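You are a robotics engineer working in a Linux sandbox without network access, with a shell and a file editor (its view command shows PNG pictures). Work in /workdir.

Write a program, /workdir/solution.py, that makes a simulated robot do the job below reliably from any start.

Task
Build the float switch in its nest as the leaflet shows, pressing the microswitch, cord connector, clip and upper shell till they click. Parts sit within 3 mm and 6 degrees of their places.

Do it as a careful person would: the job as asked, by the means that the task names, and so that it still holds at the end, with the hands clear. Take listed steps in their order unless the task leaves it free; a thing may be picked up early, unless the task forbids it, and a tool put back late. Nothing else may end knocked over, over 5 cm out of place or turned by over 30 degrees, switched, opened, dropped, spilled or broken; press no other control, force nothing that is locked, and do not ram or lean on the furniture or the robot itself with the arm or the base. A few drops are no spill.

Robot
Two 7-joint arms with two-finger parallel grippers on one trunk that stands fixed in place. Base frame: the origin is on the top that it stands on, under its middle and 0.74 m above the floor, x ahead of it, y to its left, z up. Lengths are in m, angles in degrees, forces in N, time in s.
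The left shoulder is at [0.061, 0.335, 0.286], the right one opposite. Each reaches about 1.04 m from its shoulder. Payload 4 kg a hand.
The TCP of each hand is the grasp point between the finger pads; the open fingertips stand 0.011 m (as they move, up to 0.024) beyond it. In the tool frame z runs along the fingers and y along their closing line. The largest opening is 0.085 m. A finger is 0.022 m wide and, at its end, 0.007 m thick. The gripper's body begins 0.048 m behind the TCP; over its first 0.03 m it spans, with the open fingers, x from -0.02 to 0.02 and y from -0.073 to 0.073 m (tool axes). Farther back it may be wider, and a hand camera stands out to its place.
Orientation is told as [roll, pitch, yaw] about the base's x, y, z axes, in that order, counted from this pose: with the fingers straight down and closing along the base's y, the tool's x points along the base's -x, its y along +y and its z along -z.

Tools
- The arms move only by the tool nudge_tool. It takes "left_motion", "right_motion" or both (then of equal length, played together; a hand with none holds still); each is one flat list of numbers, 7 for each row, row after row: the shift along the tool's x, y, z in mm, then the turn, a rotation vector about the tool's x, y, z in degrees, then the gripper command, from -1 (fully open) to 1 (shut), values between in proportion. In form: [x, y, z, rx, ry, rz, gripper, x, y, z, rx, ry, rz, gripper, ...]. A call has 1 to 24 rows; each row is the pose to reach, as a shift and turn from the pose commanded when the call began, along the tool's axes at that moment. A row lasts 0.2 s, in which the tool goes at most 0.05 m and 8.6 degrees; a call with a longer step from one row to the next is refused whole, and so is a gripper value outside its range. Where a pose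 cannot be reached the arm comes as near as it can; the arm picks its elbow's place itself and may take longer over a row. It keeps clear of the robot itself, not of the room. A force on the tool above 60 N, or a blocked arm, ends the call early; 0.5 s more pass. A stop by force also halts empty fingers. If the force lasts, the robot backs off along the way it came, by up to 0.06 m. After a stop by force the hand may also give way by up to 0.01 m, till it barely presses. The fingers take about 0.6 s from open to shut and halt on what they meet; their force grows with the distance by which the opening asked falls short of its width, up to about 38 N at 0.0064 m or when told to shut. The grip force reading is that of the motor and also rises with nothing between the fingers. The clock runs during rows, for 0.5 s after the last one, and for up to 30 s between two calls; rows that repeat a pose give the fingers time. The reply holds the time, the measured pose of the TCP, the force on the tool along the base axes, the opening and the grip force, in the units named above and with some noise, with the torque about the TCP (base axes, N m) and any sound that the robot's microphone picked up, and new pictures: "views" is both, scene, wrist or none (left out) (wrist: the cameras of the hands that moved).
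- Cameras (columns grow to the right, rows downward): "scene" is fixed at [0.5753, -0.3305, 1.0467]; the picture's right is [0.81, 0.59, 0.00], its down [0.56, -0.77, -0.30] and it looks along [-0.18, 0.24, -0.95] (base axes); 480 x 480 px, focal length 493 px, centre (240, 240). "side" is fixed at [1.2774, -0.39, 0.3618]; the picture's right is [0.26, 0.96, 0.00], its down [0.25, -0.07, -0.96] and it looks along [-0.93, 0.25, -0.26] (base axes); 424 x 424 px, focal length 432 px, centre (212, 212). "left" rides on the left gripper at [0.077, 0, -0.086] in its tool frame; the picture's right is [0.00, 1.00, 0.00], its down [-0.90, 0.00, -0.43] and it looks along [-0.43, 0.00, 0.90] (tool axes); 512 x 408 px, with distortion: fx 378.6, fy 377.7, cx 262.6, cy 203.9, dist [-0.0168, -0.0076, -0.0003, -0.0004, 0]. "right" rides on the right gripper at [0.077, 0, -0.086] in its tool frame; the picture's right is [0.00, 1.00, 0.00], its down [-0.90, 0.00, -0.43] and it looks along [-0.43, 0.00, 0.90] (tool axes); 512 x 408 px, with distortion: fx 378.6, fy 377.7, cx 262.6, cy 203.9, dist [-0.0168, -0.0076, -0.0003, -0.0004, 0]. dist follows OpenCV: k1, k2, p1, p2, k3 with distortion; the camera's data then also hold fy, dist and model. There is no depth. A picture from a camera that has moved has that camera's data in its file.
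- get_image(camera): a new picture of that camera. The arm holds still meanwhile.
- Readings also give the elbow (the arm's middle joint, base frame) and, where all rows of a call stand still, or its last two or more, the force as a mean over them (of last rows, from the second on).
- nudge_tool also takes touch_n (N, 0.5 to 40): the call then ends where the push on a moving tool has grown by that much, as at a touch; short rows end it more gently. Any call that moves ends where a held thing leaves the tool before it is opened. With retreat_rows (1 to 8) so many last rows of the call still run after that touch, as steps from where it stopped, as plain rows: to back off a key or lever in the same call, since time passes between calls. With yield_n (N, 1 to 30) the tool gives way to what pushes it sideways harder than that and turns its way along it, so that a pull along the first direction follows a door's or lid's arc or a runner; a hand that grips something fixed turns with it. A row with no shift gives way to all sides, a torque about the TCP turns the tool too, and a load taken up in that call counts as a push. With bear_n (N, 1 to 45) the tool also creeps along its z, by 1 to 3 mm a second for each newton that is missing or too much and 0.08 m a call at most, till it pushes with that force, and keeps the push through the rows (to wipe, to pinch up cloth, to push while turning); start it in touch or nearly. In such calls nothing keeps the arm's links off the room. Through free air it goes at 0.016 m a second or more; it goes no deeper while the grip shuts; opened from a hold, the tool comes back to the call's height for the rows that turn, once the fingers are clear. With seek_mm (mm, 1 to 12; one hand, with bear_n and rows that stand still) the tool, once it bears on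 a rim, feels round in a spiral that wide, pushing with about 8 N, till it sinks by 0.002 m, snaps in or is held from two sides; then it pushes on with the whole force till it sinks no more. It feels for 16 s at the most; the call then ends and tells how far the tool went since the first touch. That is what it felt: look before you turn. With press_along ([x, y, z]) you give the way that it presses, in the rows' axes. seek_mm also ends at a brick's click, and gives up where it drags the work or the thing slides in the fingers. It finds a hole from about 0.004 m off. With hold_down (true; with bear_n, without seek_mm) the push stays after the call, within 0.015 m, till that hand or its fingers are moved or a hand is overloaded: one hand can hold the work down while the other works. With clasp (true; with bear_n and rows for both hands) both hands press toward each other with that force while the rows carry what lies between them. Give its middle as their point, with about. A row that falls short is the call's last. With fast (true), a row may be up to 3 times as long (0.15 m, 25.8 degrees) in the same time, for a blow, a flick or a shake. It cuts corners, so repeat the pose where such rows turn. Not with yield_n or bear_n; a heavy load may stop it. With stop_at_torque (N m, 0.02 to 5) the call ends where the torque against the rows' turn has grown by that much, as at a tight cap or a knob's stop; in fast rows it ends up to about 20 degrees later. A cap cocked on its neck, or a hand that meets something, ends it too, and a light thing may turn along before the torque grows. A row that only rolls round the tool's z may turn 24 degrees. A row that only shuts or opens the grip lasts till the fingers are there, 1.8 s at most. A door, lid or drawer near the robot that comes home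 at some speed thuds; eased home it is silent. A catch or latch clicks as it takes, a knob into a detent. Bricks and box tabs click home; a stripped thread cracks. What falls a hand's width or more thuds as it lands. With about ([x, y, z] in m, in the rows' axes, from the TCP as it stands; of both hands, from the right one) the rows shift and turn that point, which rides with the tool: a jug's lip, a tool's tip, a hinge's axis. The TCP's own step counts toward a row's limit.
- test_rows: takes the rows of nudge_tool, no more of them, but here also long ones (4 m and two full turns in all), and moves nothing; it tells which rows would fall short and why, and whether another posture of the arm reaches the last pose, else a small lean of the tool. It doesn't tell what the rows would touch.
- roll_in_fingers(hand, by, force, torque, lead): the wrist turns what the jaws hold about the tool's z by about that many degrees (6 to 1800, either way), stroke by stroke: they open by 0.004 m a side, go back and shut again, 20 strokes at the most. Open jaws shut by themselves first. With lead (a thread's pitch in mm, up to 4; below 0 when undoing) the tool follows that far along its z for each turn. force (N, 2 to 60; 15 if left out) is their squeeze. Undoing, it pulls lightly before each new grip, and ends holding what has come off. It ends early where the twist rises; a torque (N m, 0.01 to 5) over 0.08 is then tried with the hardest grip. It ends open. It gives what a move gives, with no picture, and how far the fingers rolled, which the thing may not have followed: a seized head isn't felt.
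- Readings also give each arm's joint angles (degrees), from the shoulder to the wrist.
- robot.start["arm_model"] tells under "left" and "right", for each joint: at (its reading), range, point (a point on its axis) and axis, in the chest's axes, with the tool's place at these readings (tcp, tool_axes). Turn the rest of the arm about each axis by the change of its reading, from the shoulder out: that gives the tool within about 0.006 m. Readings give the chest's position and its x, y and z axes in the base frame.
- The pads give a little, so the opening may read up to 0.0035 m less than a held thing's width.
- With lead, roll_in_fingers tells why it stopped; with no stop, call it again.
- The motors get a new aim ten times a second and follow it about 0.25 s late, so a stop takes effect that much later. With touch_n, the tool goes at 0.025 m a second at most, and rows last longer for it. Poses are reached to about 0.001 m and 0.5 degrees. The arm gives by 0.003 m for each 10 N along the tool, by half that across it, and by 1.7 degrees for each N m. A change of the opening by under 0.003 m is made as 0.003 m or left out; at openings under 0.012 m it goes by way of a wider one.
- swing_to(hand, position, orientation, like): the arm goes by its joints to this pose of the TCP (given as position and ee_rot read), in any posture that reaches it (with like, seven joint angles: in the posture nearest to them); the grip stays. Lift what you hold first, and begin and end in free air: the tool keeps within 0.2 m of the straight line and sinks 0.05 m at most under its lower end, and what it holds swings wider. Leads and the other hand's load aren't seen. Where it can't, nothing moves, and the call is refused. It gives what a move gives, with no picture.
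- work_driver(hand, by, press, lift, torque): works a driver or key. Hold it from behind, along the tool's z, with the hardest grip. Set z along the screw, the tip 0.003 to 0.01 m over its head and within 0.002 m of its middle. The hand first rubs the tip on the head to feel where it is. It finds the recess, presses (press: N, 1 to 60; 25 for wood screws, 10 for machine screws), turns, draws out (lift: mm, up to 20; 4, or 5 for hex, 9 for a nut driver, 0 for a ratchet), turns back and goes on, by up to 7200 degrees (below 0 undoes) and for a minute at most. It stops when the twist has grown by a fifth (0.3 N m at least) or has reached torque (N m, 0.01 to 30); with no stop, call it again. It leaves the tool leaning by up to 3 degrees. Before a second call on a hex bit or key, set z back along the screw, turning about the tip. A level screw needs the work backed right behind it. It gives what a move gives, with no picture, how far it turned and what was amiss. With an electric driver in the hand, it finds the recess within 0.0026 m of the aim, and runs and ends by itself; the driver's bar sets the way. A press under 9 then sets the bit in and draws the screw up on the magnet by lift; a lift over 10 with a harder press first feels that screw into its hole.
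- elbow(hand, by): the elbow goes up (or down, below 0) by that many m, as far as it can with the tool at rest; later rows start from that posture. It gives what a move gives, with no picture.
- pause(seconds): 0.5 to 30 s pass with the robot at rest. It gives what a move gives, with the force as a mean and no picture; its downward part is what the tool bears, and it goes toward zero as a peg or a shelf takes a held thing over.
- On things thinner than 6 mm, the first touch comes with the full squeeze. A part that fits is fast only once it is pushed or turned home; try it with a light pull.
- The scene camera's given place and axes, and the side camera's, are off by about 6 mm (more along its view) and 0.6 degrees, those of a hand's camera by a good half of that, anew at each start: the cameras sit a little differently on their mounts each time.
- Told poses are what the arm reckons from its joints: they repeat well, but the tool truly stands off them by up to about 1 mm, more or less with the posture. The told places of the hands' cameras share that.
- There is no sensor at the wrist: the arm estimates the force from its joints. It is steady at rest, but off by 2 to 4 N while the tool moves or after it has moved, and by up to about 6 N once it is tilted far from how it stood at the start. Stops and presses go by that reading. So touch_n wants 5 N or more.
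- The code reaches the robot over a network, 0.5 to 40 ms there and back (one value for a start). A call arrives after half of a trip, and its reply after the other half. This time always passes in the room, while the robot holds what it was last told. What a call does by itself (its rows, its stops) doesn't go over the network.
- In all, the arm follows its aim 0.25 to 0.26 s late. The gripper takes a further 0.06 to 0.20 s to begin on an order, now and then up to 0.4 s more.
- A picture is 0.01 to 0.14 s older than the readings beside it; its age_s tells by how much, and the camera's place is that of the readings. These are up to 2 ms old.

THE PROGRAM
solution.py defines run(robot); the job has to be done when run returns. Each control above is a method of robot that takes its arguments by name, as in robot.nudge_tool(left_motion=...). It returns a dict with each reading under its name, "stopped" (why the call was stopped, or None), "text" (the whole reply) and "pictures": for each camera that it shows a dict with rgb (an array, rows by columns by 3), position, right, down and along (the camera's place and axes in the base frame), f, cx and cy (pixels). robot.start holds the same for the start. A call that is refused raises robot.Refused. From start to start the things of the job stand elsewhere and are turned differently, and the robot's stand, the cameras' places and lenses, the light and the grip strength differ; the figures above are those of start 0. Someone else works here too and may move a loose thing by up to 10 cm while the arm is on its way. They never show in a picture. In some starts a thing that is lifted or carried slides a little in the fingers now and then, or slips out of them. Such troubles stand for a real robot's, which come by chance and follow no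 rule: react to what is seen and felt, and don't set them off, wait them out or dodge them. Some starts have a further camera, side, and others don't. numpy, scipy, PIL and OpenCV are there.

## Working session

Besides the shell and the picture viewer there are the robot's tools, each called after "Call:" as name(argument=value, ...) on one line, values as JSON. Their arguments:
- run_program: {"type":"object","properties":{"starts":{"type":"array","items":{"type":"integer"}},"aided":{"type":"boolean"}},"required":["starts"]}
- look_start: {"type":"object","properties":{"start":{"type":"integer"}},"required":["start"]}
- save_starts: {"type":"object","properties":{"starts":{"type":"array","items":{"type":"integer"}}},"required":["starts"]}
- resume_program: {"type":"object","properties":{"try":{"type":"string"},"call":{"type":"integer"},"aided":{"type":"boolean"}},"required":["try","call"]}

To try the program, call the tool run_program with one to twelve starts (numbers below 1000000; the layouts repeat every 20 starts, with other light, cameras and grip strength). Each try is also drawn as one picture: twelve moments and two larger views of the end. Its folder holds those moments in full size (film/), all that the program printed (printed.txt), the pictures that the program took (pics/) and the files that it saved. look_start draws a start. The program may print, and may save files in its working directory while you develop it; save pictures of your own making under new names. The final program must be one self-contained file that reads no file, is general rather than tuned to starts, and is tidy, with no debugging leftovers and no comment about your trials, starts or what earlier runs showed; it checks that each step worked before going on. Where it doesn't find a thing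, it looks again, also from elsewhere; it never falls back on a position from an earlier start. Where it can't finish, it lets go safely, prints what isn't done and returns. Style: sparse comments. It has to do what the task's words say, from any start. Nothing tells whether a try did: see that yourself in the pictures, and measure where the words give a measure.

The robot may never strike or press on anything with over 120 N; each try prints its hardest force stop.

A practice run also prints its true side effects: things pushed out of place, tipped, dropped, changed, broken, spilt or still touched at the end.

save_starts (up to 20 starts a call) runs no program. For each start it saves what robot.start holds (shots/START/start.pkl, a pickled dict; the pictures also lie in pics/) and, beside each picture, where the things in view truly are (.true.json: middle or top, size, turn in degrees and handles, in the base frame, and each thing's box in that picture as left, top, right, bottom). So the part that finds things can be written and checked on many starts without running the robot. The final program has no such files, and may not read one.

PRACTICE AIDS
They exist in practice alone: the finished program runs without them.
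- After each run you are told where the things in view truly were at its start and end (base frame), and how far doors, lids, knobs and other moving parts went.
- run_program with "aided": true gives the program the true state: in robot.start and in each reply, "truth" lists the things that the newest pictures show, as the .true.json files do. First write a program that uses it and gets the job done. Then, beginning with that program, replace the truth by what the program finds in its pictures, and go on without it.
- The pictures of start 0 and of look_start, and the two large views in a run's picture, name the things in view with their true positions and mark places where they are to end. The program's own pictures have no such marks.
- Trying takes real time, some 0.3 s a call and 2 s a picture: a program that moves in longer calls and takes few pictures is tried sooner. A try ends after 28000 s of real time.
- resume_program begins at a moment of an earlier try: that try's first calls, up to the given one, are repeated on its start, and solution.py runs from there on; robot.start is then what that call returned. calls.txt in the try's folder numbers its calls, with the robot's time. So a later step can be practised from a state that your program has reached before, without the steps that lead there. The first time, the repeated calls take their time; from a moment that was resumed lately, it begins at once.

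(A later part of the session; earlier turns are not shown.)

View /workdir/runs/123_start183/film.png

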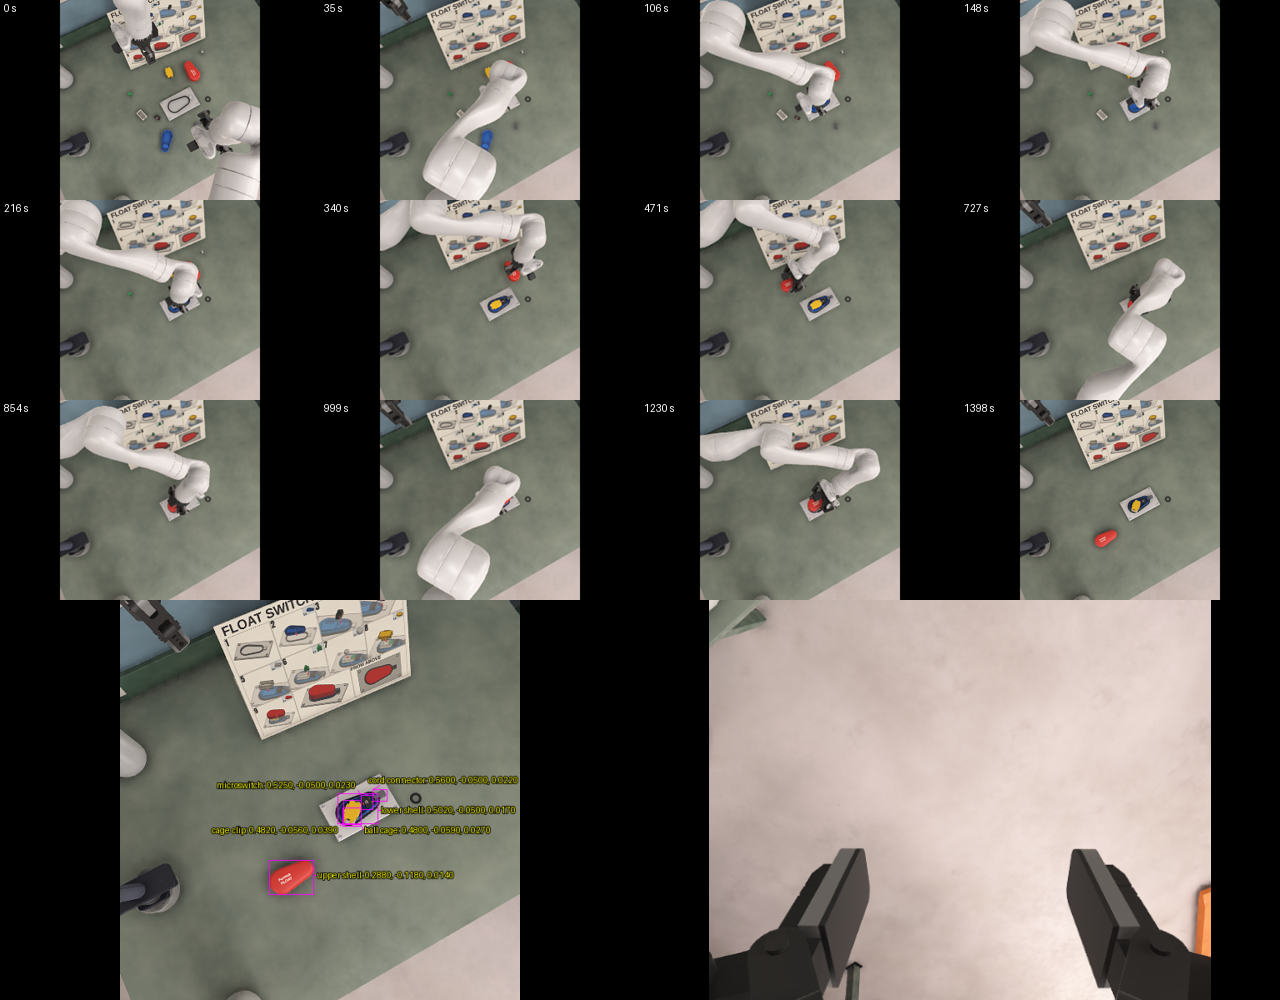

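```bash
cd /workdir && cp -r src src_123 && wc -l src/*.py && cat src/50_cell.py
```

```text
    82 src/10_head.py
   143 src/20_mesh.py
   175 src/25_parts.py
   288 src/30_view.py
    96 src/35_chart.py
   354 src/40_arm.py
   435 src/50_cell.py
   454 src/60_build.py
  2027 total
# ---------------------------------------------------------------- the bench and what is on it

NEST = Model(nest_solids())
BOLTS = Model([loft([level(circle(x, y, 5, 6), z) for z in (7, 12)]) for x in (-71, 81) for y in (-41, 41)])
SEAT = shift(z=0.008)
SHEET = Model([box(-215, 215, -3, 300, -1, 0)])
SHEET_SLOPE = 63.2
AHEAD = shift(0.35, -0.15)
LOOKOUTS = ((0, 0), (0.22, 0.08), (-0.22, 0.08), (0.2, -0.2), (-0.2, -0.2), (0, 0.1), (0, -0.15))


def on_bench(pose):
    return lean(pose) < 1.5 and pose[2, 3] < 0.003


class Relief:
    """How high some triangles stand over each millimetre of the bench, with a margin round them."""
    CORNER, SIZE = np.array([-0.5, -1.0]), 1700

    def __init__(self, faces):
        heights, tops = np.zeros((self.SIZE, self.SIZE), np.float32), faces[..., 2].max(1)
        for k in np.argsort(tops):
            cv2.fillConvexPoly(heights, self.cells(faces[k]), float(tops[k]))
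        self.heights = cv2.dilate(heights, cv2.getStructuringElement(cv2.MORPH_ELLIPSE, (5, 5)))

    def cells(self, pts):
        return np.clip(np.round((pts[:, :2] - self.CORNER) / MM), 0, self.SIZE - 1).astype(np.int32)

    def under(self, pts):
        column, row = self.cells(pts).T
        return self.heights[row, column]

    def room(self, pts):
        """The least height of some points over it."""
        return (pts[:, 2] - self.under(pts)).min()


class Cell:
    """The robot, and where the nest, the leaflet and the parts were last seen."""

    def __init__(self, robot):
        self.robot, self.last, self.clicks = robot, robot.start, 0
        self.arms = [Arm(self, 'right'), Arm(self, 'left')]
        self.parts, self.built = leaflet_parts(), []
        self.nest = self.surveyed = self.leaflet = self.scene_fix = self.charts = None

    def call(self, name, **arguments):
        self.last = getattr(self.robot, name)(**arguments)
        trace(self, name, arguments)  # dbg
        self.clicks += sum(line.count('snap') + line.count('click')
                           for line in self.last['text'].splitlines() if line.startswith('heard'))
        return self.last

    def room_gap(self, spheres):
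        """Least distance of spheres from the leaflet and the wall behind it."""
        z, radius = spheres[:, 2], spheres[:, 3]
        if self.leaflet is None:
            return (z - radius - 0.24).min()
        across, depth, _ = apply(inv(self.leaflet), spheres[:, :3]).T
        slope = math.radians(SHEET_SLOPE)
        sheet = np.max([z * math.cos(slope) - depth * math.sin(slope), z - 0.27, np.abs(across) - 0.22], axis=0)
        back = self.nest[:2, 1] * np.sign(self.nest[:2, 1] @ self.leaflet[:2, 1])
        wall = max(self.leaflet[:2, 3] @ back + 0.2, *(arm.chain.foot @ back + 0.11 for arm in self.arms))
        return (np.minimum(sheet, wall - spheres[:, :2] @ back) - radius).min()

    def relief(self, leave):
        """The nest and all parts but one."""
        faces = [NEST.faces(self.nest), BOLTS.faces(self.nest)]
        for part in self.parts:
            if part is not leave and part.pose is not None:
                faces.append(part.model.faces(part.pose))
            elif part is not leave and part.spot is not None:
                drum = loft([level(circle(0, 0, 0.7 * part.radius / MM), z) for z in (0, part.model.high[2] / MM)])
                faces.append(Model([drum]).faces(shift(*part.spot)))
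        return Relief(np.vstack(faces))

    def top(self):
        """The height of what is built."""
        return max([NEST.high[2]] + [part.pose[2, 3] + part.model.high[2] for part in self.built])

    def headroom(self):
        """The height at which the fingers and their load pass over everything."""
        return max(self.top(), 0.029) + 0.025 + 0.025 * any(part.astray for part in self.parts)

    def body(self, viewer=None):
        """Spheres over the robot, but for the arm that holds the camera."""
        spheres = [MAST]
        for arm in self.arms:
            spheres += arm.chain.spheres(arm.joints, arm.width)[:1 if arm is viewer else 3]
        return np.vstack(spheres)

    def covers(self, leave=None):
        """The faces of the nest and of what is built in it."""
        return [NEST.faces(self.nest)] + [part.model.faces(part.pose) for part in self.built if part is not leave]

    def chart(self, view):
        fixed = [] if self.leaflet is None else [SHEET.faces(self.leaflet @ turn(x=SHEET_SLOPE)), *self.covers()]
        return Chart(view, self.body(view.arm) if view.body is None else view.body, fixed)

    def reach(self, arm, poses, opening, margin=MARGIN):
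        """A posture for the first of some poses, its cost, and where the other arm is to rest."""
        other = arm.other
        rests = ([other.joints] if other.pose[2, 3] > 0.5 else []) + other.rests()
        for k, rest in enumerate(rests):
            if other.clearance(rest, others=arm.rests()[0]) > 0.01:
                q, cost = arm.posture(poses, opening, margin, rest)
                if q is not None:
                    return q, cost + 0.3 * k, rest
                if cost is None:
                    break
        return None, math.inf, None

    def bring(self, arm, q, rest):
        if np.abs(arm.other.joints - rest)[:6].max() > 2:
            if arm.other.clearance(rest) < 0.01:
                arm.park()
            arm.other.go(rest)
        arm.go(q)
        if not arm.calibrated:
            arm.calibrate()

    def look_at(self, spot, height=0.07, after=None, arms=None):
        """A picture of a place by the hand that gets there most easily; after a view, from another side."""
        options = []
        for arm in [after.arm] if after else arms or self.arms:
            out = unit(np.r_[spot[:2] - arm.chain.foot, 0])
            for extra, back, tilt in ((0, 0, 0), (0, 0.04, 8), (0.03, 0.07, 20), (0.06, -0.06, -15), (0.08, 0.12, 32)):
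                tip = shift(*spot * [1, 1, 0] - back * out + (height + extra) * UP)
                lean_out = twist(np.r_[0, 0, 0, math.radians(tilt) * np.cross(out, UP)])
                found = []
                for yaw in heading(arm.pose @ DOWN) + (np.arange(90, 271, 45) if after else np.arange(0, 360, 45)):
                    T = tip @ lean_out @ turn(z=yaw) @ DOWN @ shift(0.4 * (height - 0.07), 0, -0.02)
                    q, cost, rest = self.reach(arm, [T], 0.07)
                    if q is not None:
                        travel = np.abs(q - arm.joints).max() / 90 + 0.5 * (arm.other.pose[2, 3] < 0.5)
                        found.append((cost + travel + abs(tilt) / 4, arm, q, rest))
                options += found
                if found:
                    break
        if not options:
            raise Trouble('no hand camera can get there')
        _, arm, q, rest = min(options, key=lambda option: option[0])
        self.bring(arm, q, rest)
        if arm.width < 0.02:
            arm.open(0.06)
        return arm.look()

    def overviews(self):
        """Pictures of the bench: the scene camera's, then a hand camera's from high over one place after another."""
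        for arm in self.arms:
            arm.park()
        view = View(self.robot.get_image(camera='scene')['pictures']['scene'])
        view.told, view.body = self.scene_fix @ view.told, self.body()
        yield view
        for x, y in LOOKOUTS:
            try:
                view = self.look_at(apply(AHEAD if self.nest is None else self.nest, (x, y, 0)), 0.3)
            except Trouble:
                continue
            view.body = self.body(view.arm)
            yield view

    def survey(self):
        """Finds the nest, the leaflet and the parts."""
        for arm in self.arms:
            if arm.pose[2, 3] < 0.35:
                arm.rise(0.36 - arm.pose[2, 3], pace=0.03)
        self.nest = self.leaflet = None
        self.scene_fix, views, charts = np.eye(4), [], []
        for view in self.overviews():
            views.append(view)
            charts.append(self.chart(view))
            if self.nest is None:
                rough, score = charts[-1].nest()
                note('nest', pose_text(rough), score)  # dbg
                if score < 0.62:
                    continue
                self.nest, by_scene = rough, view.arm is None
            leaflet, score, source = best_of((*chart.leaflet(self.nest), chart) for chart in charts)
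            note('leaflet', pose_text(leaflet), score)  # dbg
            if score > 0.7 - 0.05 * len(views):
                self.leaflet = leaflet
                if first := self.measure_nest(self.arms):
                    break
                self.nest = self.leaflet = None
        else:
            raise Trouble('the nest and the leaflet are not to be seen')
        if by_scene:
            self.scene_fix = shift(*(self.nest - rough)[:2, 3])
            views[0].told = self.scene_fix @ views[0].told
        if source is charts[0]:
            self.leaflet = self.scene_fix @ self.leaflet
        self.charts = [self.chart(view) for view in views]
        for part in self.parts:
            spots = sorted((spot for chart in self.charts for spot in chart.spots(part)), key=lambda spot: spot[0])
            part.spot = next((spot for misfit, spot in spots if misfit < 2), None)
            note('spot', part.name, part.spot, [round(m, 1) for m, _ in spots[:3]])  # dbg
        with contextlib.suppress(Trouble):
            self.measure_nest([first.other])

    def measure_nest(self, arms):
        """Takes a close look at the nest; gives the arm that saw it, or None.

        The nest stands on the bench, so its height in the picture is that arm's own error.
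        """
        view, found = self.look_at(self.nest[:3, 3], 0.1, arms=arms), []
        for way in (0, 180):
            _, T = ranked(matches(view, NEST, [self.nest @ turn(z=way + a) for a in range(-6, 7, 2)], 0.03))[0]
            found.append(refine(view, NEST, T, 0.015, (4, 4, 2, 0.1, 0.1, 2), yaws=range(-4, 5, 2)))
        T, share = best_of(found)
        note('nest', pose_text(T), share, [round(s, 2) for _, s in found], view.arm.side)  # dbg
        if share < 0.45:
            return None
        self.nest = self.surveyed = upright(T)
        view.arm.correct(-T[2, 3])
        return view.arm

    def home(self, part):
        """Where a part belongs, going by the built part that it sits in."""
        shell, cage, home = self.parts[0], self.parts[3], self.nest @ SEAT @ part.place
        base = cage if part.name in ('striker', 'steel ball', 'clip') else shell
        return home if part is base else upright(base.pose @ inv(base.place) @ part.place, home[2, 3])

    def in_place(self, part, pose):
        """Whether a pose is a part's place, or just above it."""
        off = min((inv(self.home(part)) @ pose @ turn(z=a) for a in part.turns), key=lambda T: abs(heading(T)))
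        square = part.round or np.linalg.norm(rotvec(off)) < 4.5
        return square and np.linalg.norm(off[:2, 3]) < part.slack and -0.002 < off[2, 3] < 0.0035

    def sits(self, view, part):
        """Whether a picture shows a part in its place; the ball may lie anywhere along the cage, but is then loose."""
        self.update(view)
        home, others = self.home(part), self.covers(part)
        if part.round:
            sigma = (1, 0.5, 0.3, 0.01, 0.01, 0.01)
            part.pose, share = best_of(fit([view], part.model, home @ shift(x * MM), sigma, others=others)
                                       for x in range(-7, 9))
            note('built', part.name, pose_text(inv(home) @ part.pose), share, truth_text(self, part))  # dbg
            part.loose = not (share > 0.42 and self.in_place(part, part.pose))
            return share > 0.42
        T, share = fit([view], part.model, home, (1.5, 1.5, 1.5, 2, 2, 2), others=others)
        note('built', part.name, pose_text(inv(home) @ T), share, truth_text(self, part))  # dbg
        return share > 0.42 and self.in_place(part, T) and not backward(view, part, T, share, others)

    def look_into(self, part, after=None):
        return self.look_at(self.home(part)[:3, 3], self.top() + 0.04, after)

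    def update(self, view):
        """Measures the nest again, and the shell and the cage, which have some play."""
        load = view.arm.load
        hand = [load.part.model.faces(view.tool @ load.pose)] if load else []
        sigma, others = (1.5, 1.5, 0.7, 0.05, 0.05, 0.5), self.covers()[1:] + hand
        near = fit([view], NEST, self.nest, sigma, others=others)
        afresh = refine(view, NEST, self.surveyed, 0.006, sigma, others, yaws=(-1, 0, 1))
        nest, share = afresh if afresh[1] > near[1] + 0.03 else near
        text = 'nest moved %s %.2f' % (pose_text(inv(self.nest) @ nest), share)  # dbg
        moved = upright(nest, nest[2, 3]) @ inv(self.nest) if share > 0.45 else np.eye(4)
        self.nest = moved @ self.nest
        for part in self.built:
            part.pose = moved @ part.pose
        for k, part in enumerate(self.built):
            if part.name in ('lower shell', 'ball cage'):
                T, share = fit([view], part.model, part.pose, (0.7, 0.7, 0.1, 0.05, 0.05, 0.7),
                               others=self.covers(part) + hand, spreads=(2, 1.5, 1, 0.8))
                text += ' / %s %s %.2f' % (part.name, pose_text(inv(self.home(part)) @ T), share)  # dbg
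                if share > 0.42:
                    moved = upright(T, part.pose[2, 3]) @ inv(part.pose)
                    for later in self.built[k:]:
                        later.pose = moved @ later.pose
        note(text)  # dbg

    def track(self, view, part, reach):
        """Measures a part again that should be where it was."""
        T, share = refine(view, part.model, part.pose, reach, FLAT if on_bench(part.pose) else (2, 2, 0.7, 1, 1, 3))
        note('track', pose_text(T), share)  # dbg
        if share < 0.7 * part.least or backward(view, part, T, share):
            part.astray |= part.misses > 1
            raise Trouble(f'the {part.name} is not as it was seen')
        part.pose = frame(part.pose[:3, :3], T[:3, 3]) if part.round else T

    def recognise(self, view, chart, part, spot):
        """The pose of a part that stands on the bench within 2 cm of a spot, or None."""
        yaws = [0] if part.round else range(0, 360 // len(part.turns), 8)
        found = []
        for _, T in ranked(matches(view, part.model, [shift(*spot[:2]) @ turn(z=yaw) for yaw in yaws], 0.02)):
            if len(found) < 4 and all(abs(wrap(heading(T) - heading(tried))) > 20 for tried, _ in found):
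                found.append(refine(view, part.model, T, 0.006, FLAT, yaws=(0, -4, 4)))
        T, share = best_of(found + [refine(view, part.model, best_of(found)[0] @ part.half_turn, 0.003, FLAT)])
        misfit = chart.mismatch(part, apply(T, part.model.middle))
        note('recognise', part.name, share, pose_text(T), 'colour', misfit)  # dbg
        if share < part.least or misfit > (25 if share > 0.65 else 9):
            return None
        return shift(*T[:3, 3]) if part.round else T

    def places(self, part):
        """Where to look for a part: where it was, then wherever a fresh overview shows something like it."""
        if part.spot is not None:
            yield part.spot
        for limit in (2.5, 6):
            for view in self.overviews():
                spots = self.chart(view).spots(part)
                yield from [spot for misfit, spot in spots[:3] if misfit < limit + 4 * (len(spots) == 1)]
            part.astray = True
            yield self.nest[:3, 3]

    def close_looks(self, part):
        """Each of those places with a picture and its chart; what has the part's colour there, from a second side."""
        for spot in self.places(part):
            with contextlib.suppress(Trouble):
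                view = self.look_at(spot, 0.1 if part.astray else 0.07)
                chart = self.chart(view)
                yield spot, view, chart
                for misfit, spot in chart.spots(part)[:1]:
                    if misfit < 3 and not part.astray:
                        note('NOTE second side', misfit)  # dbg
                        view = self.look_at(spot, after=view)
                        yield spot, view, self.chart(view)

    def find(self, part):
        """Measures where a part lies, and the parts that stand close by."""
        part.pose = None
        for spot, view, chart in self.close_looks(part):
            if part.astray:
                poses = [self.recognise_astray(view, part)]
            else:
                poses = (self.recognise(view, chart, part, s) for s in [s for _, s in chart.spots(part)[:2]] + [spot])
            part.pose = next((T for T in poses if T is not None), None)
            if part.pose is not None:
                part.spot = apply(part.pose, part.model.middle) * [1, 1, 0]
                self.forget(part, part.core)
                for other in self.others(part):
                    self.notice(view, chart, other, part)
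                return
        part.steps += 3
        raise Trouble(f'the {part.name} is nowhere to be seen')

    def others(self, part):
        """The other parts that are still to be fitted."""
        return [other for other in self.parts if other is not part and other not in self.built]

    def forget(self, part, within):
        """Drops the places of other parts that were seen near a part; they may have been mistaken or moved."""
        for other in self.others(part):
            if other.spot is not None and np.linalg.norm(other.spot - part.spot) < within + other.core:
                note('NOTE forget', other.name)  # dbg
                other.pose = other.spot = None

    def notice(self, view, chart, other, part):
        for misfit, spot in chart.spots(other)[:1]:
            if misfit < 3 and part.radius < np.linalg.norm(spot - part.spot) < part.radius + other.radius + 0.04:
                T = self.recognise(view, chart, other, spot)
                if T is not None and np.linalg.norm(T[:3, 3] - part.spot) > part.radius:
                    other.pose, other.spot = T, T[:3, 3]

    def guesses(self, view, chart, part, relief):
        """Ways in which a part may lie on the bench or the nest, going by one picture; the likeliest first."""
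        over_nest = apply(self.nest, [(x * MM, y * MM, 0) for x in range(-75, 90, 40) for y in (-40, 0, 40)])
        over_nest[:, 2] = 0.7 * relief.under(over_nest)
        spots = [spot for _, spot in chart.spots(part)[:3]] + list(over_nest[view.inside(view.project(over_nest), 20)])
        hits = [hit for spot in spots
                for hit in matches(view, part.model, [shift(*spot) @ T for T in part.lies()], 0.025)]
        note('guesses', part.name, [round(s, 2) for s, _ in ranked(hits)[:8]])  # dbg
        return part.distinct(ranked((score * self.vacancy(part, T), T) for score, T in hits if score > 1.5), 16, 25)

    def vacancy(self, part, T):
        """The trust in a pose of a part, which is less where another part was seen."""
        middle = apply(T, part.model.middle)
        taken = any(np.linalg.norm((middle - other.spot)[:2]) < other.radius + 0.004
                    for other in self.parts if other is not part and other.spot is not None)
        return 0.7 if taken else 1.0

    def misfit(self, view, bench, part, T):
        """How far a picture's colour is from a part's where that would show; all blacks count alike."""
        colour = np.maximum(surface_colour(view, part.model, T, self.covers()) - bench, [-0.85, -np.inf, -np.inf])
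        return part.mismatch(colour, in_nest=np.linalg.norm((T - self.nest)[:2, 3]) < 0.07)

    def judge(self, views, bench, part, T, trust):
        """A pose with its score and with the share of its edges that two views show, each times the trust in it."""
        score, share = agreement(views, part.model, T, self.covers())
        possible = (self.misfit(views[0], bench, part, T) < (15 if part.vivid else 25)
                    and apply(T, part.model.vertices)[:, 2].min() > -0.004)
        note('   judge', 'score', score, 'share', share, 'colour', self.misfit(views[0], bench, part, T), trust, (apply(T, part.model.middle) / MM).round(1), 'yaw', heading(T), 'lean', lean(T)) if VERBOSE else 0  # dbg
        trust *= self.vacancy(part, T) * possible
        return T, score * trust, share * trust

    def askew(self, view, part):
        """The pose in which a picture shows a part lying on its place, as a list of one or none."""
        middle = shift(*part.model.middle)
        poses = [self.home(part) @ middle @ shift(z=0.003) @ turn(*by) @ inv(middle)
                 for by in itertools.product([0] if part.round else range(-20, 21, 10), repeat=3)]
        hits = ranked(matches(view, part.model, poses, 0.006, self.covers()))[:4]
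        T, share = best_of(settle([view], part, T, self.covers()) for _, T in hits)
        note('askew', pose_text(inv(self.home(part)) @ T), share)  # dbg
        return [T] if share > 0.5 else []

    def recognise_astray(self, view, part):
        """The pose of a part that may lie anyhow, from a picture and a second one from another side; or None."""
        chart, model, relief = self.chart(view), part.model, self.relief(part)
        landed = []
        if self.misfit(view, chart.bench, part, self.home(part)) < 15:
            if self.sits(view, part) and self.sits(self.look_into(part, after=view), part):
                return self.home(part)
            landed = self.askew(view, part)
        known = [(NEST, self.nest)] + [(other.model, other.pose) for other in self.built]
        sifted = [sift(view, part, chart.bench, known)]
        guesses = landed + self.guesses(sifted[0], chart, part, relief)
        if not guesses:
            return None
        views, found = [view, self.look_at(apply(guesses[0], model.middle), 0.1, after=view)], [(None, 0, 0)]
        for T in guesses:
            ray = apply(T, model.middle) - view.pose[:3, 3]
            T = shift(*-ray * apply(T, model.vertices)[:, 2].min() / ray[2]) @ T
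            if not relief.under(apply(T, [model.middle]))[0]:
                T, _ = refine(view, model, T, 0.003, FLAT, self.covers(), yaws=(0, -4, 4))
                T, _ = fit(views, model, T, FLAT, shift(*T[:3, 3]), self.covers())
                found.append(self.judge(views, chart.bench, part, T, 1.0))
        sifted.append(sift(views[1], part, chart.bench, known))
        tried = []
        for middle in (apply(T, model.middle) for T in guesses):
            if best_of(found)[2] < 0.5 and len(tried) < 2 and all(np.linalg.norm(middle - p) > 0.02 for p in tried):
                tried.append(middle)
                for T in landed * (len(tried) == 1) + tumble(sifted, part, middle):
                    T, _ = settle(views, part, T, self.covers())
                    propped = relief.under(apply(T, model.vertices)).any()
                    found.append(self.judge(views, chart.bench, part, T, 0.9 if propped else 0.7))
        T, _, share = best_of(found)
        note('astray', part.name, 'score', _, 'share', share, *([] if T is None else [(apply(T, model.middle) / MM).round(1), 'yaw', heading(T), 'lean', lean(T)]), truth_world(part))  # dbg
        if share < 0.9 * part.least:
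            return None
        if part.flip is None:
            return shift(*T[:3, 3]) if part.round else T
        note('print', [print_shows(v, S) for S in (T, T @ part.flip) for v in views])  # dbg
        return max((T, T @ part.flip),
                   key=lambda S: 0.02 * S[:3, 2] @ part.top + part.printed * sum(print_shows(v, S) for v in views))
```

```bash
cd /workdir && cat src/60_build.py
```

```text
# ---------------------------------------------------------------- handling

# The fingers come down a stand's z and close along its y. Lie is how the part is to be set down; None means fitted.
Grip = collections.namedtuple('Grip', 'pose stand width top height limit tilt lie')
Grasp = collections.namedtuple('Grasp', 'cost arm posture rest grip hold opening')
TILTS = sorted(itertools.product(range(-56, 57, 8), range(-18, 19, 6)), key=lambda t: abs(t[0]) + 2.5 * abs(t[1]))
LEANS = range(0, 61, 15)
SEATED = 0.0035
WIDEST = 0.07
BENT = 32  # an elbow angle that leaves some reach to spare
STEPS = 16


class Load:
    """A part in the fingers, with its pose in the tool; another pose has to fit proof times better to be believed."""

    def __init__(self, part, grip, pose):
        self.part, self.width, self.lie, self.pose, self.skew = part, grip.width, grip.lie, pose, np.eye(4)
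        self.pads, self.picked = shift(z=tip_reach(grip.width) - 0.004), grip.pose
        self.slide, self.proof, self.landings = np.eye(4), 1.33, 0

    def measure(self, view, guesses, others=()):
        """The pose as a picture alone has it, and the share of the edges found."""
        sigma = (2, 0.3, 2, 0.3, 0.1 if self.part.round else 5, 0.7)
        pads = view.tool @ self.pads
        T, share = best_of(fit([view], self.part.model, view.tool @ T, sigma, pads, others) for T in guesses)
        return inv(view.tool) @ T, share

    def follow(self, view, others):
        """Measures it again, with the skew of the first such measurement taken out; tells whether it has slid."""
        model, was = self.part.model, self.skew @ self.pose
        _, kept = fit([view], model, view.tool @ was, (0.1,) * 6, others=others, spreads=(1, 1))
        swung = [view.tool @ self.pads @ turn(y=a) @ inv(self.pads) @ was
                 for a in ([0] if self.part.round else range(-32, 33, 4))]
        hits = [inv(view.tool) @ T for _, T in ranked(matches(view, model, swung, 0.008, others, level=False))[:3]]
        sunk = [shift(z=z * MM) @ inv(slide) @ was for slide in (np.eye(4), self.slide) for z in range(-1, 4)]
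        now, share = self.measure(view, sunk + [shift(y=(was - T)[1, 3]) @ T for T in hits], others)
        moved = np.percentile(np.abs(np.r_[0, Edges(view, model, view.tool @ was, 0).moved(view.tool @ now)]), 90)
        note('in hand', pose_text(inv(was) @ now), 'kept', kept, 'free', share, 'px', moved, view.arm.width)  # dbg
        slid = share > max(self.proof * kept, 0.3) and moved > 1.2
        if slid:
            note('SLID', pose_text(inv(was) @ now), 'kept', kept, 'free', share, 'px', moved, truth_text(view.arm.cell, self.part))  # dbg
            self.pose, self.slide, self.proof = inv(self.skew) @ now, now @ inv(was), min(self.proof, 1.15)
        return slid


def stand_in(part, across, up):
    """A frame under a part's middle with y and z along two directions in it, and the part's width and height there."""
    R = frame(np.array([np.cross(across, up), across, up]).T)
    pts = apply(inv(R), part.model.vertices)
    low, high = pts.min(0), pts.max(0)
    return R @ shift(*(low + high)[:2] / 2, low[2]), *(high - low)[1:]


def grips(part, pose):
    """Groups of grips on a part, the best group first."""
    poses = [pose @ turn(z=spin) for spin in (part.turns if part.round else [0])]
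    usual, sky = (shift(part.grip_x), part.width, part.model.high[2]), pose[2, :3]
    if on_bench(pose):
        yield [Grip(T, *usual, part.grip_z, part.grip_limit, (0, 0), None) for T in poses]
    if lean(pose) < 45:
        for tilt in TILTS:
            yield [Grip(T, *usual, 0.004, part.grip_limit, tilt, np.eye(4)) for T in poses]
        ways = [] if part.round else [(axis, UP) for axis in np.eye(3)[:2]]
    else:
        axis = np.cross(sky, UP) if lean(pose) < 150 else np.cross(sky, [0, 1, 0] if part.radius < 0.035 else [1, 0, 0])
        ways = [(unit(axis), sky), (np.cross(unit(axis), sky), sky)]
        stand, width, top = stand_in(part, *ways[0])
        for by in (lean(pose) if lean(pose) < 100 else lean(pose) - 90) - np.array([0, 12, 24]):
            yield [Grip(pose, stand, width, top, 0.001, top / 2, (tilt, 0), inv(stand @ turn(y=by)))
                   for tilt in range(0, 61, 6) if abs(by - tilt) <= 60 and width < WIDEST]
    for tilt in TILTS:
        stands = [stand_in(part, *way) for way in ways]
        yield [Grip(pose, stand, width, top, 0.001, top - 0.003, tilt, inv(stand))
               for stand, width, top in stands if width < WIDEST]


class Builder:
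    """Takes up the parts and fits them, one after the other."""

    def __init__(self, robot):
        self.cell, self.shunned = Cell(robot), []

    def holds(self, grip, relief):
        """The tool's poses in a grip's stand that keep the hand off everything else, with an opening and a cost."""
        reach, stand = tip_reach(grip.width), grip.pose @ grip.stand
        for flip in (0, 180):
            # From over its narrow end, a shell hides the nest from the camera.
            blind = flip and grip.width > 0.05
            tip = turn(x=grip.tilt[1], y=grip.tilt[0]) @ turn(z=flip) @ DOWN
            for spare, along in ((0.016, 0), (0.008, 0), (0.008, -0.004), (0.008, 0.004)):
                hold = shift(along, 0, grip.height) @ tip @ shift(z=-reach)
                hand = np.vstack([finger_points(grip.width), finger_points(grip.width + spare), HAND_POINTS])
                hold = shift(z=max(0, 0.001 - relief.room(apply(stand @ hold, hand)))) @ hold
                pads = apply(hold, [(x, s * grip.width / 2, reach) for s in SIDES for x in (-0.006, 0.006)])
                if pads[:, 2].reshape(2, 2).min(1).max() <= grip.limit:
                    yield hold, grip.width + spare, 0.5 * (spare < 0.016) + 0.5 * (along != 0) + 3 * blind
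                    break

    def grasps(self, part, group, relief, margin=MARGIN):
        cell = self.cell
        for grip in group:
            for (hold, opening, cost), arm in itertools.product(self.holds(grip, relief), cell.arms):
                q, strain, rest = cell.reach(arm, self.column(grip.pose @ grip.stand @ hold), opening, margin)
                if q is None:
                    continue
                cost += strain + np.abs(q - arm.joints).max() / 200
                if grip.lie is None:
                    ends = self.deliveries(arm, part, inv(grip.stand @ hold), q)
                    cost += min((end[0] for end in ends), default=math.inf)
                else:
                    set_down = grip.lie @ grip.stand @ hold
                    tips, hand = (apply(set_down, pts)[:, 2].min() for pts in (finger_points(grip.width), HAND_POINTS))
                    cost += math.inf if hand < tips + 0.004 else abs(lean(set_down @ DOWN) - lean(hold @ DOWN)) / 30
                if cost < math.inf:
                    yield Grasp(cost, arm, q, rest, grip, hold, opening)

    def deliveries(self, arm, part, held, start):
        """Ways to bring a held part over its place: cost, posture, the other arm's rest, its pose in the tool."""
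        for held in (held, held @ turn(z=180))[:len(part.turns)]:
            q, cost, rest = self.cell.reach(arm, self.column(self.cell.home(part) @ inv(held)), part.width + 0.01)
            if q is not None:
                yield cost + np.abs(q - start).max() / 200, q, rest, held

    def column(self, T):
        """A pose of the tool with the one above it from which it is approached."""
        return [shift(z=max(self.cell.headroom() + 0.035 - T[2, 3], 0.03)) @ T, T]

    def choose_grasp(self, part):
        """The best grasp; after each miss, the next best. Tight ones come last."""
        relief = self.cell.relief(part)
        grasps = (grasp for margin in (MARGIN, 0) for group in grips(part, part.pose)
                  for grasp in sorted(self.grasps(part, group, relief, margin), key=lambda grasp: grasp.cost))
        options = list(itertools.islice(grasps, part.misses + 1))
        if not options:
            body = apply(part.pose, part.model.vertices)
            part.lose(part.spot)
            self.cell.forget(part, part.radius + 0.03)
            if body[:, 2].min() < 0.003 and not part.round:
                self.drag(part, body, relief)
            raise Trouble(f'no hand could grip the {part.name} where it lay')
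        return options[-1]

    def pulls(self, part, body, relief):
        """Shifts over free bench that take a part away from the robot's feet, toward the nest if they can."""
        feet = np.array([(0, 0), *(arm.chain.foot for arm in self.cell.arms)])
        outward = part.spot - self.cell.nest[:3, 3]
        for pull in sorted(level(circle(0, 0, 0.05, 12), 0), key=lambda pull: pull @ outward):
            before, after = (np.linalg.norm(feet - p[:2], axis=1).min() for p in (part.spot, part.spot + pull))
            swept = np.vstack([body + share * pull for share in (0.3, 0.65, 1)])
            if after > min(before + 0.03, 0.15) and not relief.under(swept).any():
                yield pull

    def drags(self, part, body, relief):
        """Ways for shut fingers that lean along a pull to come down on a part: arm, posture, rest, poses, pull."""
        cell, top = self.cell, body[:, 2].max()
        hand = np.vstack([finger_points(0), HAND_POINTS])
        pulls = self.pulls(part, body, relief)
        for tilt, pull, yaw, arm in itertools.product(LEANS, pulls, (0, 180, 90, 270), cell.arms):
            tool = turn(y=tilt, z=math.degrees(math.atan2(pull[1], pull[0]))) @ turn(z=yaw) @ DOWN
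            tips = apply(tool, level(oblong(-0.01, 0.01, -0.006, 0.006), tip_reach(0)))
            tool = shift(*part.spot - tips[tips[:, 2] < tips[:, 2].min() + MM].mean(0)) @ tool
            poses = [shift(*share * pull + z * UP) @ tool
                     for share, z in ((1, cell.headroom()), (0, top + 0.008), (0, 0.002), (1, 0.002))]
            if all(relief.room(apply(T, hand)) > 0 for T in poses):
                q, _, rest = cell.reach(arm, poses, 0)
                if q is not None:
                    yield arm, q, rest, poses[1:3], pull

    def drag(self, part, body, relief):
        """Draws a part into the open under the fingertips, if there is a way."""
        for arm, q, rest, (over, under), pull in itertools.islice(self.drags(part, body, relief), 1):
            note('drag', arm.side, pose_text(over @ DOWN), pull / MM)  # dbg
            arm.open(0)
            self.cell.bring(arm, q, rest)
            arm.approach(over)
            arm.feel(shift(z=-0.002) @ under)
            note('drag touch', pose_text(arm.pose @ DOWN), arm.read('contact_force'))  # dbg
            arm.play([shift(*share * pull - MM * UP) @ arm.aim for share in (0, 1)], 0.003, touch_n=14)
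            note('drag end', pose_text(arm.pose @ DOWN), arm.read('contact_force'))  # dbg
            part.spot = part.spot + pull
            arm.rise((over - arm.aim)[2, 3], pace=0.002)

    def pick(self, part):
        """Lifts a part from where it was found; gives the arm."""
        cell = self.cell
        _, arm, posture, rest, grip, hold, opening = self.choose_grasp(part)
        note('grasp', grip.tilt, grip.lie is None, arm.side, 'width', grip.width, 'lie', None if grip.lie is None else lean(grip.lie))  # dbg
        part.pose, misses = grip.pose, part.misses
        part.misses += 1
        cell.bring(arm, posture, rest)
        arm.open(opening)
        cell.track(arm.look(), part, 0.006)
        above = grip.top + 0.006 - apply(hold, finger_points(opening))[:, 2].min()
        arm.approach(part.pose @ grip.stand @ shift(z=above) @ hold)
        cell.track(arm.look(), part, 0.003)
        free = arm.play([part.pose @ grip.stand @ hold], 0.002, touch_n=7)
        if free:
            arm.open(0)
        if not free or abs(arm.width - grip.width) > (0.0035 if grip.lie is None else 0.0075):
            arm.open(opening)
            part.lose(part.spot)
            raise Trouble(f'the fingers did not close on the {part.name}')
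        view = arm.look()
        middle = grip.stand @ shift(z=grip.top / 2)
        centred = inv(view.tool) @ part.pose @ middle
        centred[1, 3] = 0
        sigma = (1, 0.5, 0.2, 0.5 + abs(grip.tilt[1]) / 2, 0.5, 0.1 if part.round else 3)
        T, _ = fit([view], part.model, view.tool @ centred @ inv(middle), sigma, view.tool @ centred, cell.covers())
        load = arm.load = Load(part, grip._replace(width=arm.width), inv(view.tool) @ T)
        load.skew = load.measure(view, [load.pose], cell.covers())[0] @ inv(load.pose)
        note('gripped', pose_text(T), _, 'width', arm.width, 'in hand', pose_text(grip.stand @ hold @ load.pose))  # dbg
        part.pose, part.spot, part.loose = None, None, part.press is not None
        arm.rise_clear()
        part.astray, part.misses = False, misses * (grip.lie is None)
        self.watch(arm)
        return arm

    def watch(self, arm):
        """Looks whether a part that is to be fitted has slid in the fingers."""
        if arm.load.lie is None:
            arm.load.follow(arm.look(), self.cell.covers())

    def free_places(self, part, relief):
        """Spots of clear bench round the nest."""
        cell = self.cell
        for chart in cell.charts:
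            odd, seen = chart.band(chart.odd, 0, part.radius + 0.02)
            for spot in chart.pts[::12, ::12][((odd[..., 0] < 0.01) & (seen > 0.98))[::12, ::12]] * [1, 1, 0]:
                around = level(np.vstack([circle(*spot[:2], r) for r in np.linspace(0.01, part.radius + 0.025, 5)]), 0)
                if (np.linalg.norm(spot - cell.nest[:3, 3]) < 0.3 and not relief.under(around).any()
                        and all(np.linalg.norm(spot - used) > berth for used, berth in self.shunned)):
                    yield spot

    def resting_place(self, arm):
        """A pose on the bench from which the held part can be taken well, and the way there."""
        cell, load, part = self.cell, arm.load, arm.load.part
        relief = cell.relief(part)
        lies = [part.model.resting(T) for T in (np.eye(4) if load.lie is None else load.lie, load.picked)]
        spots = sorted(self.free_places(part, relief),
                       key=lambda p: np.linalg.norm(p - arm.pose[:3, 3]) + np.linalg.norm(p - cell.nest[:3, 3]) / 2)
        for lie, limit, spot, yaw in itertools.product(lies, (1.5, 4, math.inf), spots[:120], (0, 180, 90, 270)):
            pose = shift(*spot) @ turn(z=heading(cell.nest) + yaw) @ lie
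            q, cost, rest = cell.reach(arm, self.column(pose @ inv(load.pose)), load.width + 0.01)
            if cost < limit and relief.room(apply(pose @ inv(load.pose), HAND_POINTS)) > 0:
                grasps = self.grasps(part, next(grips(part, pose)), relief)
                if limit > 4 or any(grasp.cost + cost < limit + 1 and grasp.posture[3] > BENT for grasp in grasps):
                    return pose, q, rest
        raise Trouble(f'no room for the {part.name}')

    def set_down(self, arm):
        """Puts the held part on the bench."""
        cell, load, part = self.cell, arm.load, arm.load.part
        pose, q, rest = self.resting_place(arm)
        note('set down at', pose_text(pose))  # dbg
        spot = apply(pose, part.model.middle) * [1, 1, 0]
        self.shunned.append((spot, 0.06))
        cell.bring(arm, q, rest)
        self.watch(arm)
        load.landings += 1
        tips = max(0, -apply(pose @ inv(load.pose), finger_points(load.width))[:, 2].min())
        arm.approach(shift(z=tips + 0.012) @ pose @ inv(load.pose))
        self.watch(arm)
        arm.feel(*(shift(z=z) @ pose @ inv(load.pose) for z in (tips + 0.006, -0.002)))
        early = (arm.pose @ load.pose - pose)[2, 3] > tips + 0.005
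        if early and load.landings < 2:
            raise Trouble(f'something lies under the {part.name}')
        self.shunned[-1] = spot, 0.015
        arm.open(load.width + 0.012)
        part.spot, part.top, part.astray = spot, pose[:3, 2], early or load.lie is not None

    def proud(self, part, pose):
        """How far the highest corner of a part's foot stands above its place."""
        (x0, y0, _), (x1, y1, _) = part.model.low, part.model.high
        return apply(pose, level(oblong(x0, x1, y0, y1) * 0.9, 0))[:, 2].max() - self.cell.home(part)[2, 3]

    def insert(self, arm):
        """Lowers the held part into its place and lets go of it there."""
        cell, load, part = self.cell, arm.load, arm.load.part
        options = list(self.deliveries(arm, part, load.pose, arm.joints))
        if not options:
            raise Trouble(f'the {part.name} is held the wrong way for the nest')
        _, q, rest, load.pose = min(options, key=lambda option: option[0])
        cell.bring(arm, q, rest)
        above = cell.top() + 0.003 - cell.home(part)[2, 3]
        for dx, dy in ((0, 0), (0, 0), (0, -0.7), (0, 0.7), (0.7, 0), (-0.7, 0), (1.4, 0), (-1.4, 0)):
            for look in range(4):
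                view = arm.look()
                slid = load.follow(view, cell.covers())
                cell.update(view)
                goal = cell.home(part) @ shift(dx * MM, dy * MM)
                note('hover error', pose_text(inv(goal) @ view.tool @ load.pose))  # dbg
                arm.approach(goal @ shift(part.way[0, 0], 0, above) @ inv(load.pose))
                if look and not slid:
                    break
            clicks = cell.clicks
            arm.feel(*(goal @ shift(x, 0, z) @ inv(load.pose) for x, z in part.way))
            self.watch(arm)
            proud = self.proud(part, arm.pose @ load.pose)
            note('down', pose_text(inv(goal) @ arm.pose @ load.pose), arm.read('contact_force'), 'proud', proud / MM)  # dbg
            part.loose &= cell.clicks == clicks
            if proud < SEATED + max(part.release, 0) or cell.clicks > clicks:
                break
            load.proof = 1.1
            arm.rise(above - proud + 0.005)
        else:
            part.misses += 1
            raise Trouble(f'the {part.name} does not go in')
        arm.open(load.width + 0.007)
        part.pose = cell.home(part)
        cell.built.append(part)
        arm.rise(0.035)
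        self.inspect(arm.look(), part)

    def inspect(self, view, part):
        """Checks that a part sits in its place, if need be from a second side."""
        cell = self.cell
        if not cell.sits(view, part) and not cell.sits(cell.look_into(part, after=view), part):
            cell.built.remove(part)
            part.lose(part.pose[:3, 3])
            raise Trouble(f'the {part.name} does not sit in its place')

    def finish(self, arm, part):
        if part.loose:
            arm.open(0)
            (self.roll if part.round else self.press)(arm, part)

    def roll(self, arm, part):
        """Rolls the ball toward its place under the fingertips, which go twice as far and keep off the striker."""
        home = self.cell.home(part)
        at = (inv(home) @ part.pose)[0, 3]
        by = np.clip(-at, -0.004, 0.004)
        tool = arm.fingertips_at(apply(home, (min(at - by / 2, 0.0045), 0, part.model.high[2])))
        arm.approach(shift(z=0.004) @ tool)
        arm.feel(shift(z=-0.002) @ tool)
        note('roll', at / MM, pose_text(inv(tool) @ arm.pose), arm.read('contact_force'))  # dbg
        arm.play([shift(*2 * by * home[:3, 0]) @ arm.aim], 0.0005)
        arm.rise(0.005, pace=0.0005)
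        arm.rise(0.03)
        arm.open(0.06)

    def press(self, arm, part):
        """Pushes a part down with the fingertips, harder and harder, till it clicks."""
        cell, clicks = self.cell, self.cell.clicks
        tool = arm.fingertips_at(apply(part.pose, part.press))
        # The arm gives outward under load. The slant cancels that and keeps the loose parts from being jerked about.
        way = -UP - 0.35 * unit(np.r_[tool[:2, 3] - arm.chain.foot, 0]) - 0.1 * cell.nest[:3, 0]
        arm.approach(shift(*-0.007 * way) @ tool)
        idle = arm.read('contact_force')[2]
        with contextlib.suppress(Trouble):
            arm.feel(shift(*0.004 * way) @ tool)
            note('press touch', pose_text(inv(tool) @ arm.pose), arm.read('contact_force'))  # dbg
            for depth in np.arange(0.01, 0.05, 0.003):
                if cell.clicks > clicks or arm.read('contact_force')[2] - idle > 50:
                    break
                arm.play([shift(*depth * way) @ tool], 0.003)
                note('push', depth, arm.read('contact_force'), pose_text(inv(tool) @ arm.pose))  # dbg
        part.loose = cell.clicks == clicks
        arm.play([shift(*-0.004 * way) @ tool], 0.005)
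        arm.rise(0.03)
        arm.open(0.06)
        if part.loose:
            self.take_out(arm, part)

    def take_out(self, arm, part):
        """Puts a part that does not click back on the bench; one that could be upside down is taken to be so."""
        self.inspect(arm.look(), part)
        self.cell.built.remove(part)
        part.spot, part.astray = part.pose[:3, 3] * [1, 1, 0], True
        if part.flip is not None:
            part.pose = part.pose @ part.flip
        note('TROUBLE no click', part.name)  # dbg
        self.set_down(self.pick(part))

    def clear_away(self, arm):
        """Sets down a part that has been in the nest, and checks the loose part that it may have moved there."""
        self.set_down(arm)
        for part in self.cell.built[-1:]:
            if part.press is None:
                self.inspect(self.cell.look_into(part), part)

    def step(self, part):
        """Takes a part one step toward being fitted, from whatever state things are in."""
        cell = self.cell
        holder = next((arm for arm in cell.arms if arm.load), None)
        if holder:
            self.clear_away(holder)
        elif part in cell.built:
            view = cell.look_into(part)
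            self.inspect(view, part)
            self.finish(view.arm, part)
        else:
            cell.find(part)
            if cell.in_place(part, part.pose):
                part.pose, part.astray = cell.home(part), False
                cell.built.append(part)
                return
            in_nest = np.linalg.norm(part.spot - cell.nest[:3, 3]) < 0.06
            arm = self.pick(part)
            if arm.load.lie is None:
                self.insert(arm)
                self.finish(arm, part)
            elif in_nest:
                self.clear_away(arm)
            else:
                self.set_down(arm)

    def undone(self):
        return [part for part in self.cell.parts if part.loose or part not in self.cell.built]

    def attempt(self, action, *arguments):
        try:
            action(*arguments)
            return True
        except (Trouble, ValueError, self.cell.robot.Refused) as trouble:
            note('TROUBLE', repr(trouble), self.cell.last['time'], len(self.cell.robot.log))  # dbg
            print(f'Trouble: {trouble}')
            return False

    def let_go(self, arm):
        """Lowers what the hand holds till it touches, and opens."""
        arm.feel(shift(z=0.01 - arm.pose[2, 3]) @ arm.aim)
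        arm.open(arm.load.width + 0.012)

    def withdraw(self):
        for arm in self.cell.arms:
            if arm.load and not self.attempt(self.set_down, arm) and arm.load:
                self.attempt(self.let_go, arm)
        for arm in sorted(self.cell.arms, key=lambda arm: arm.pose[2, 3]):
            self.attempt(arm.park)

    def build(self):
        if self.attempt(self.cell.survey) or self.attempt(self.cell.survey):
            while self.undone() and (part := self.undone()[0]).steps < STEPS:
                note('=====', part.name, self.cell.last['time'], len(self.cell.robot.log))  # dbg
                part.steps += 1
                self.attempt(self.step, part)

    def run(self):
        try:
            self.build()
        finally:
            self.withdraw()
        if self.undone():
            print('Not done:', ', '.join(part.name for part in self.undone()))
        else:
            print('The float switch is built.')
            note('ALL DONE')  # dbg


def run(robot):
    Builder(robot).run()
```

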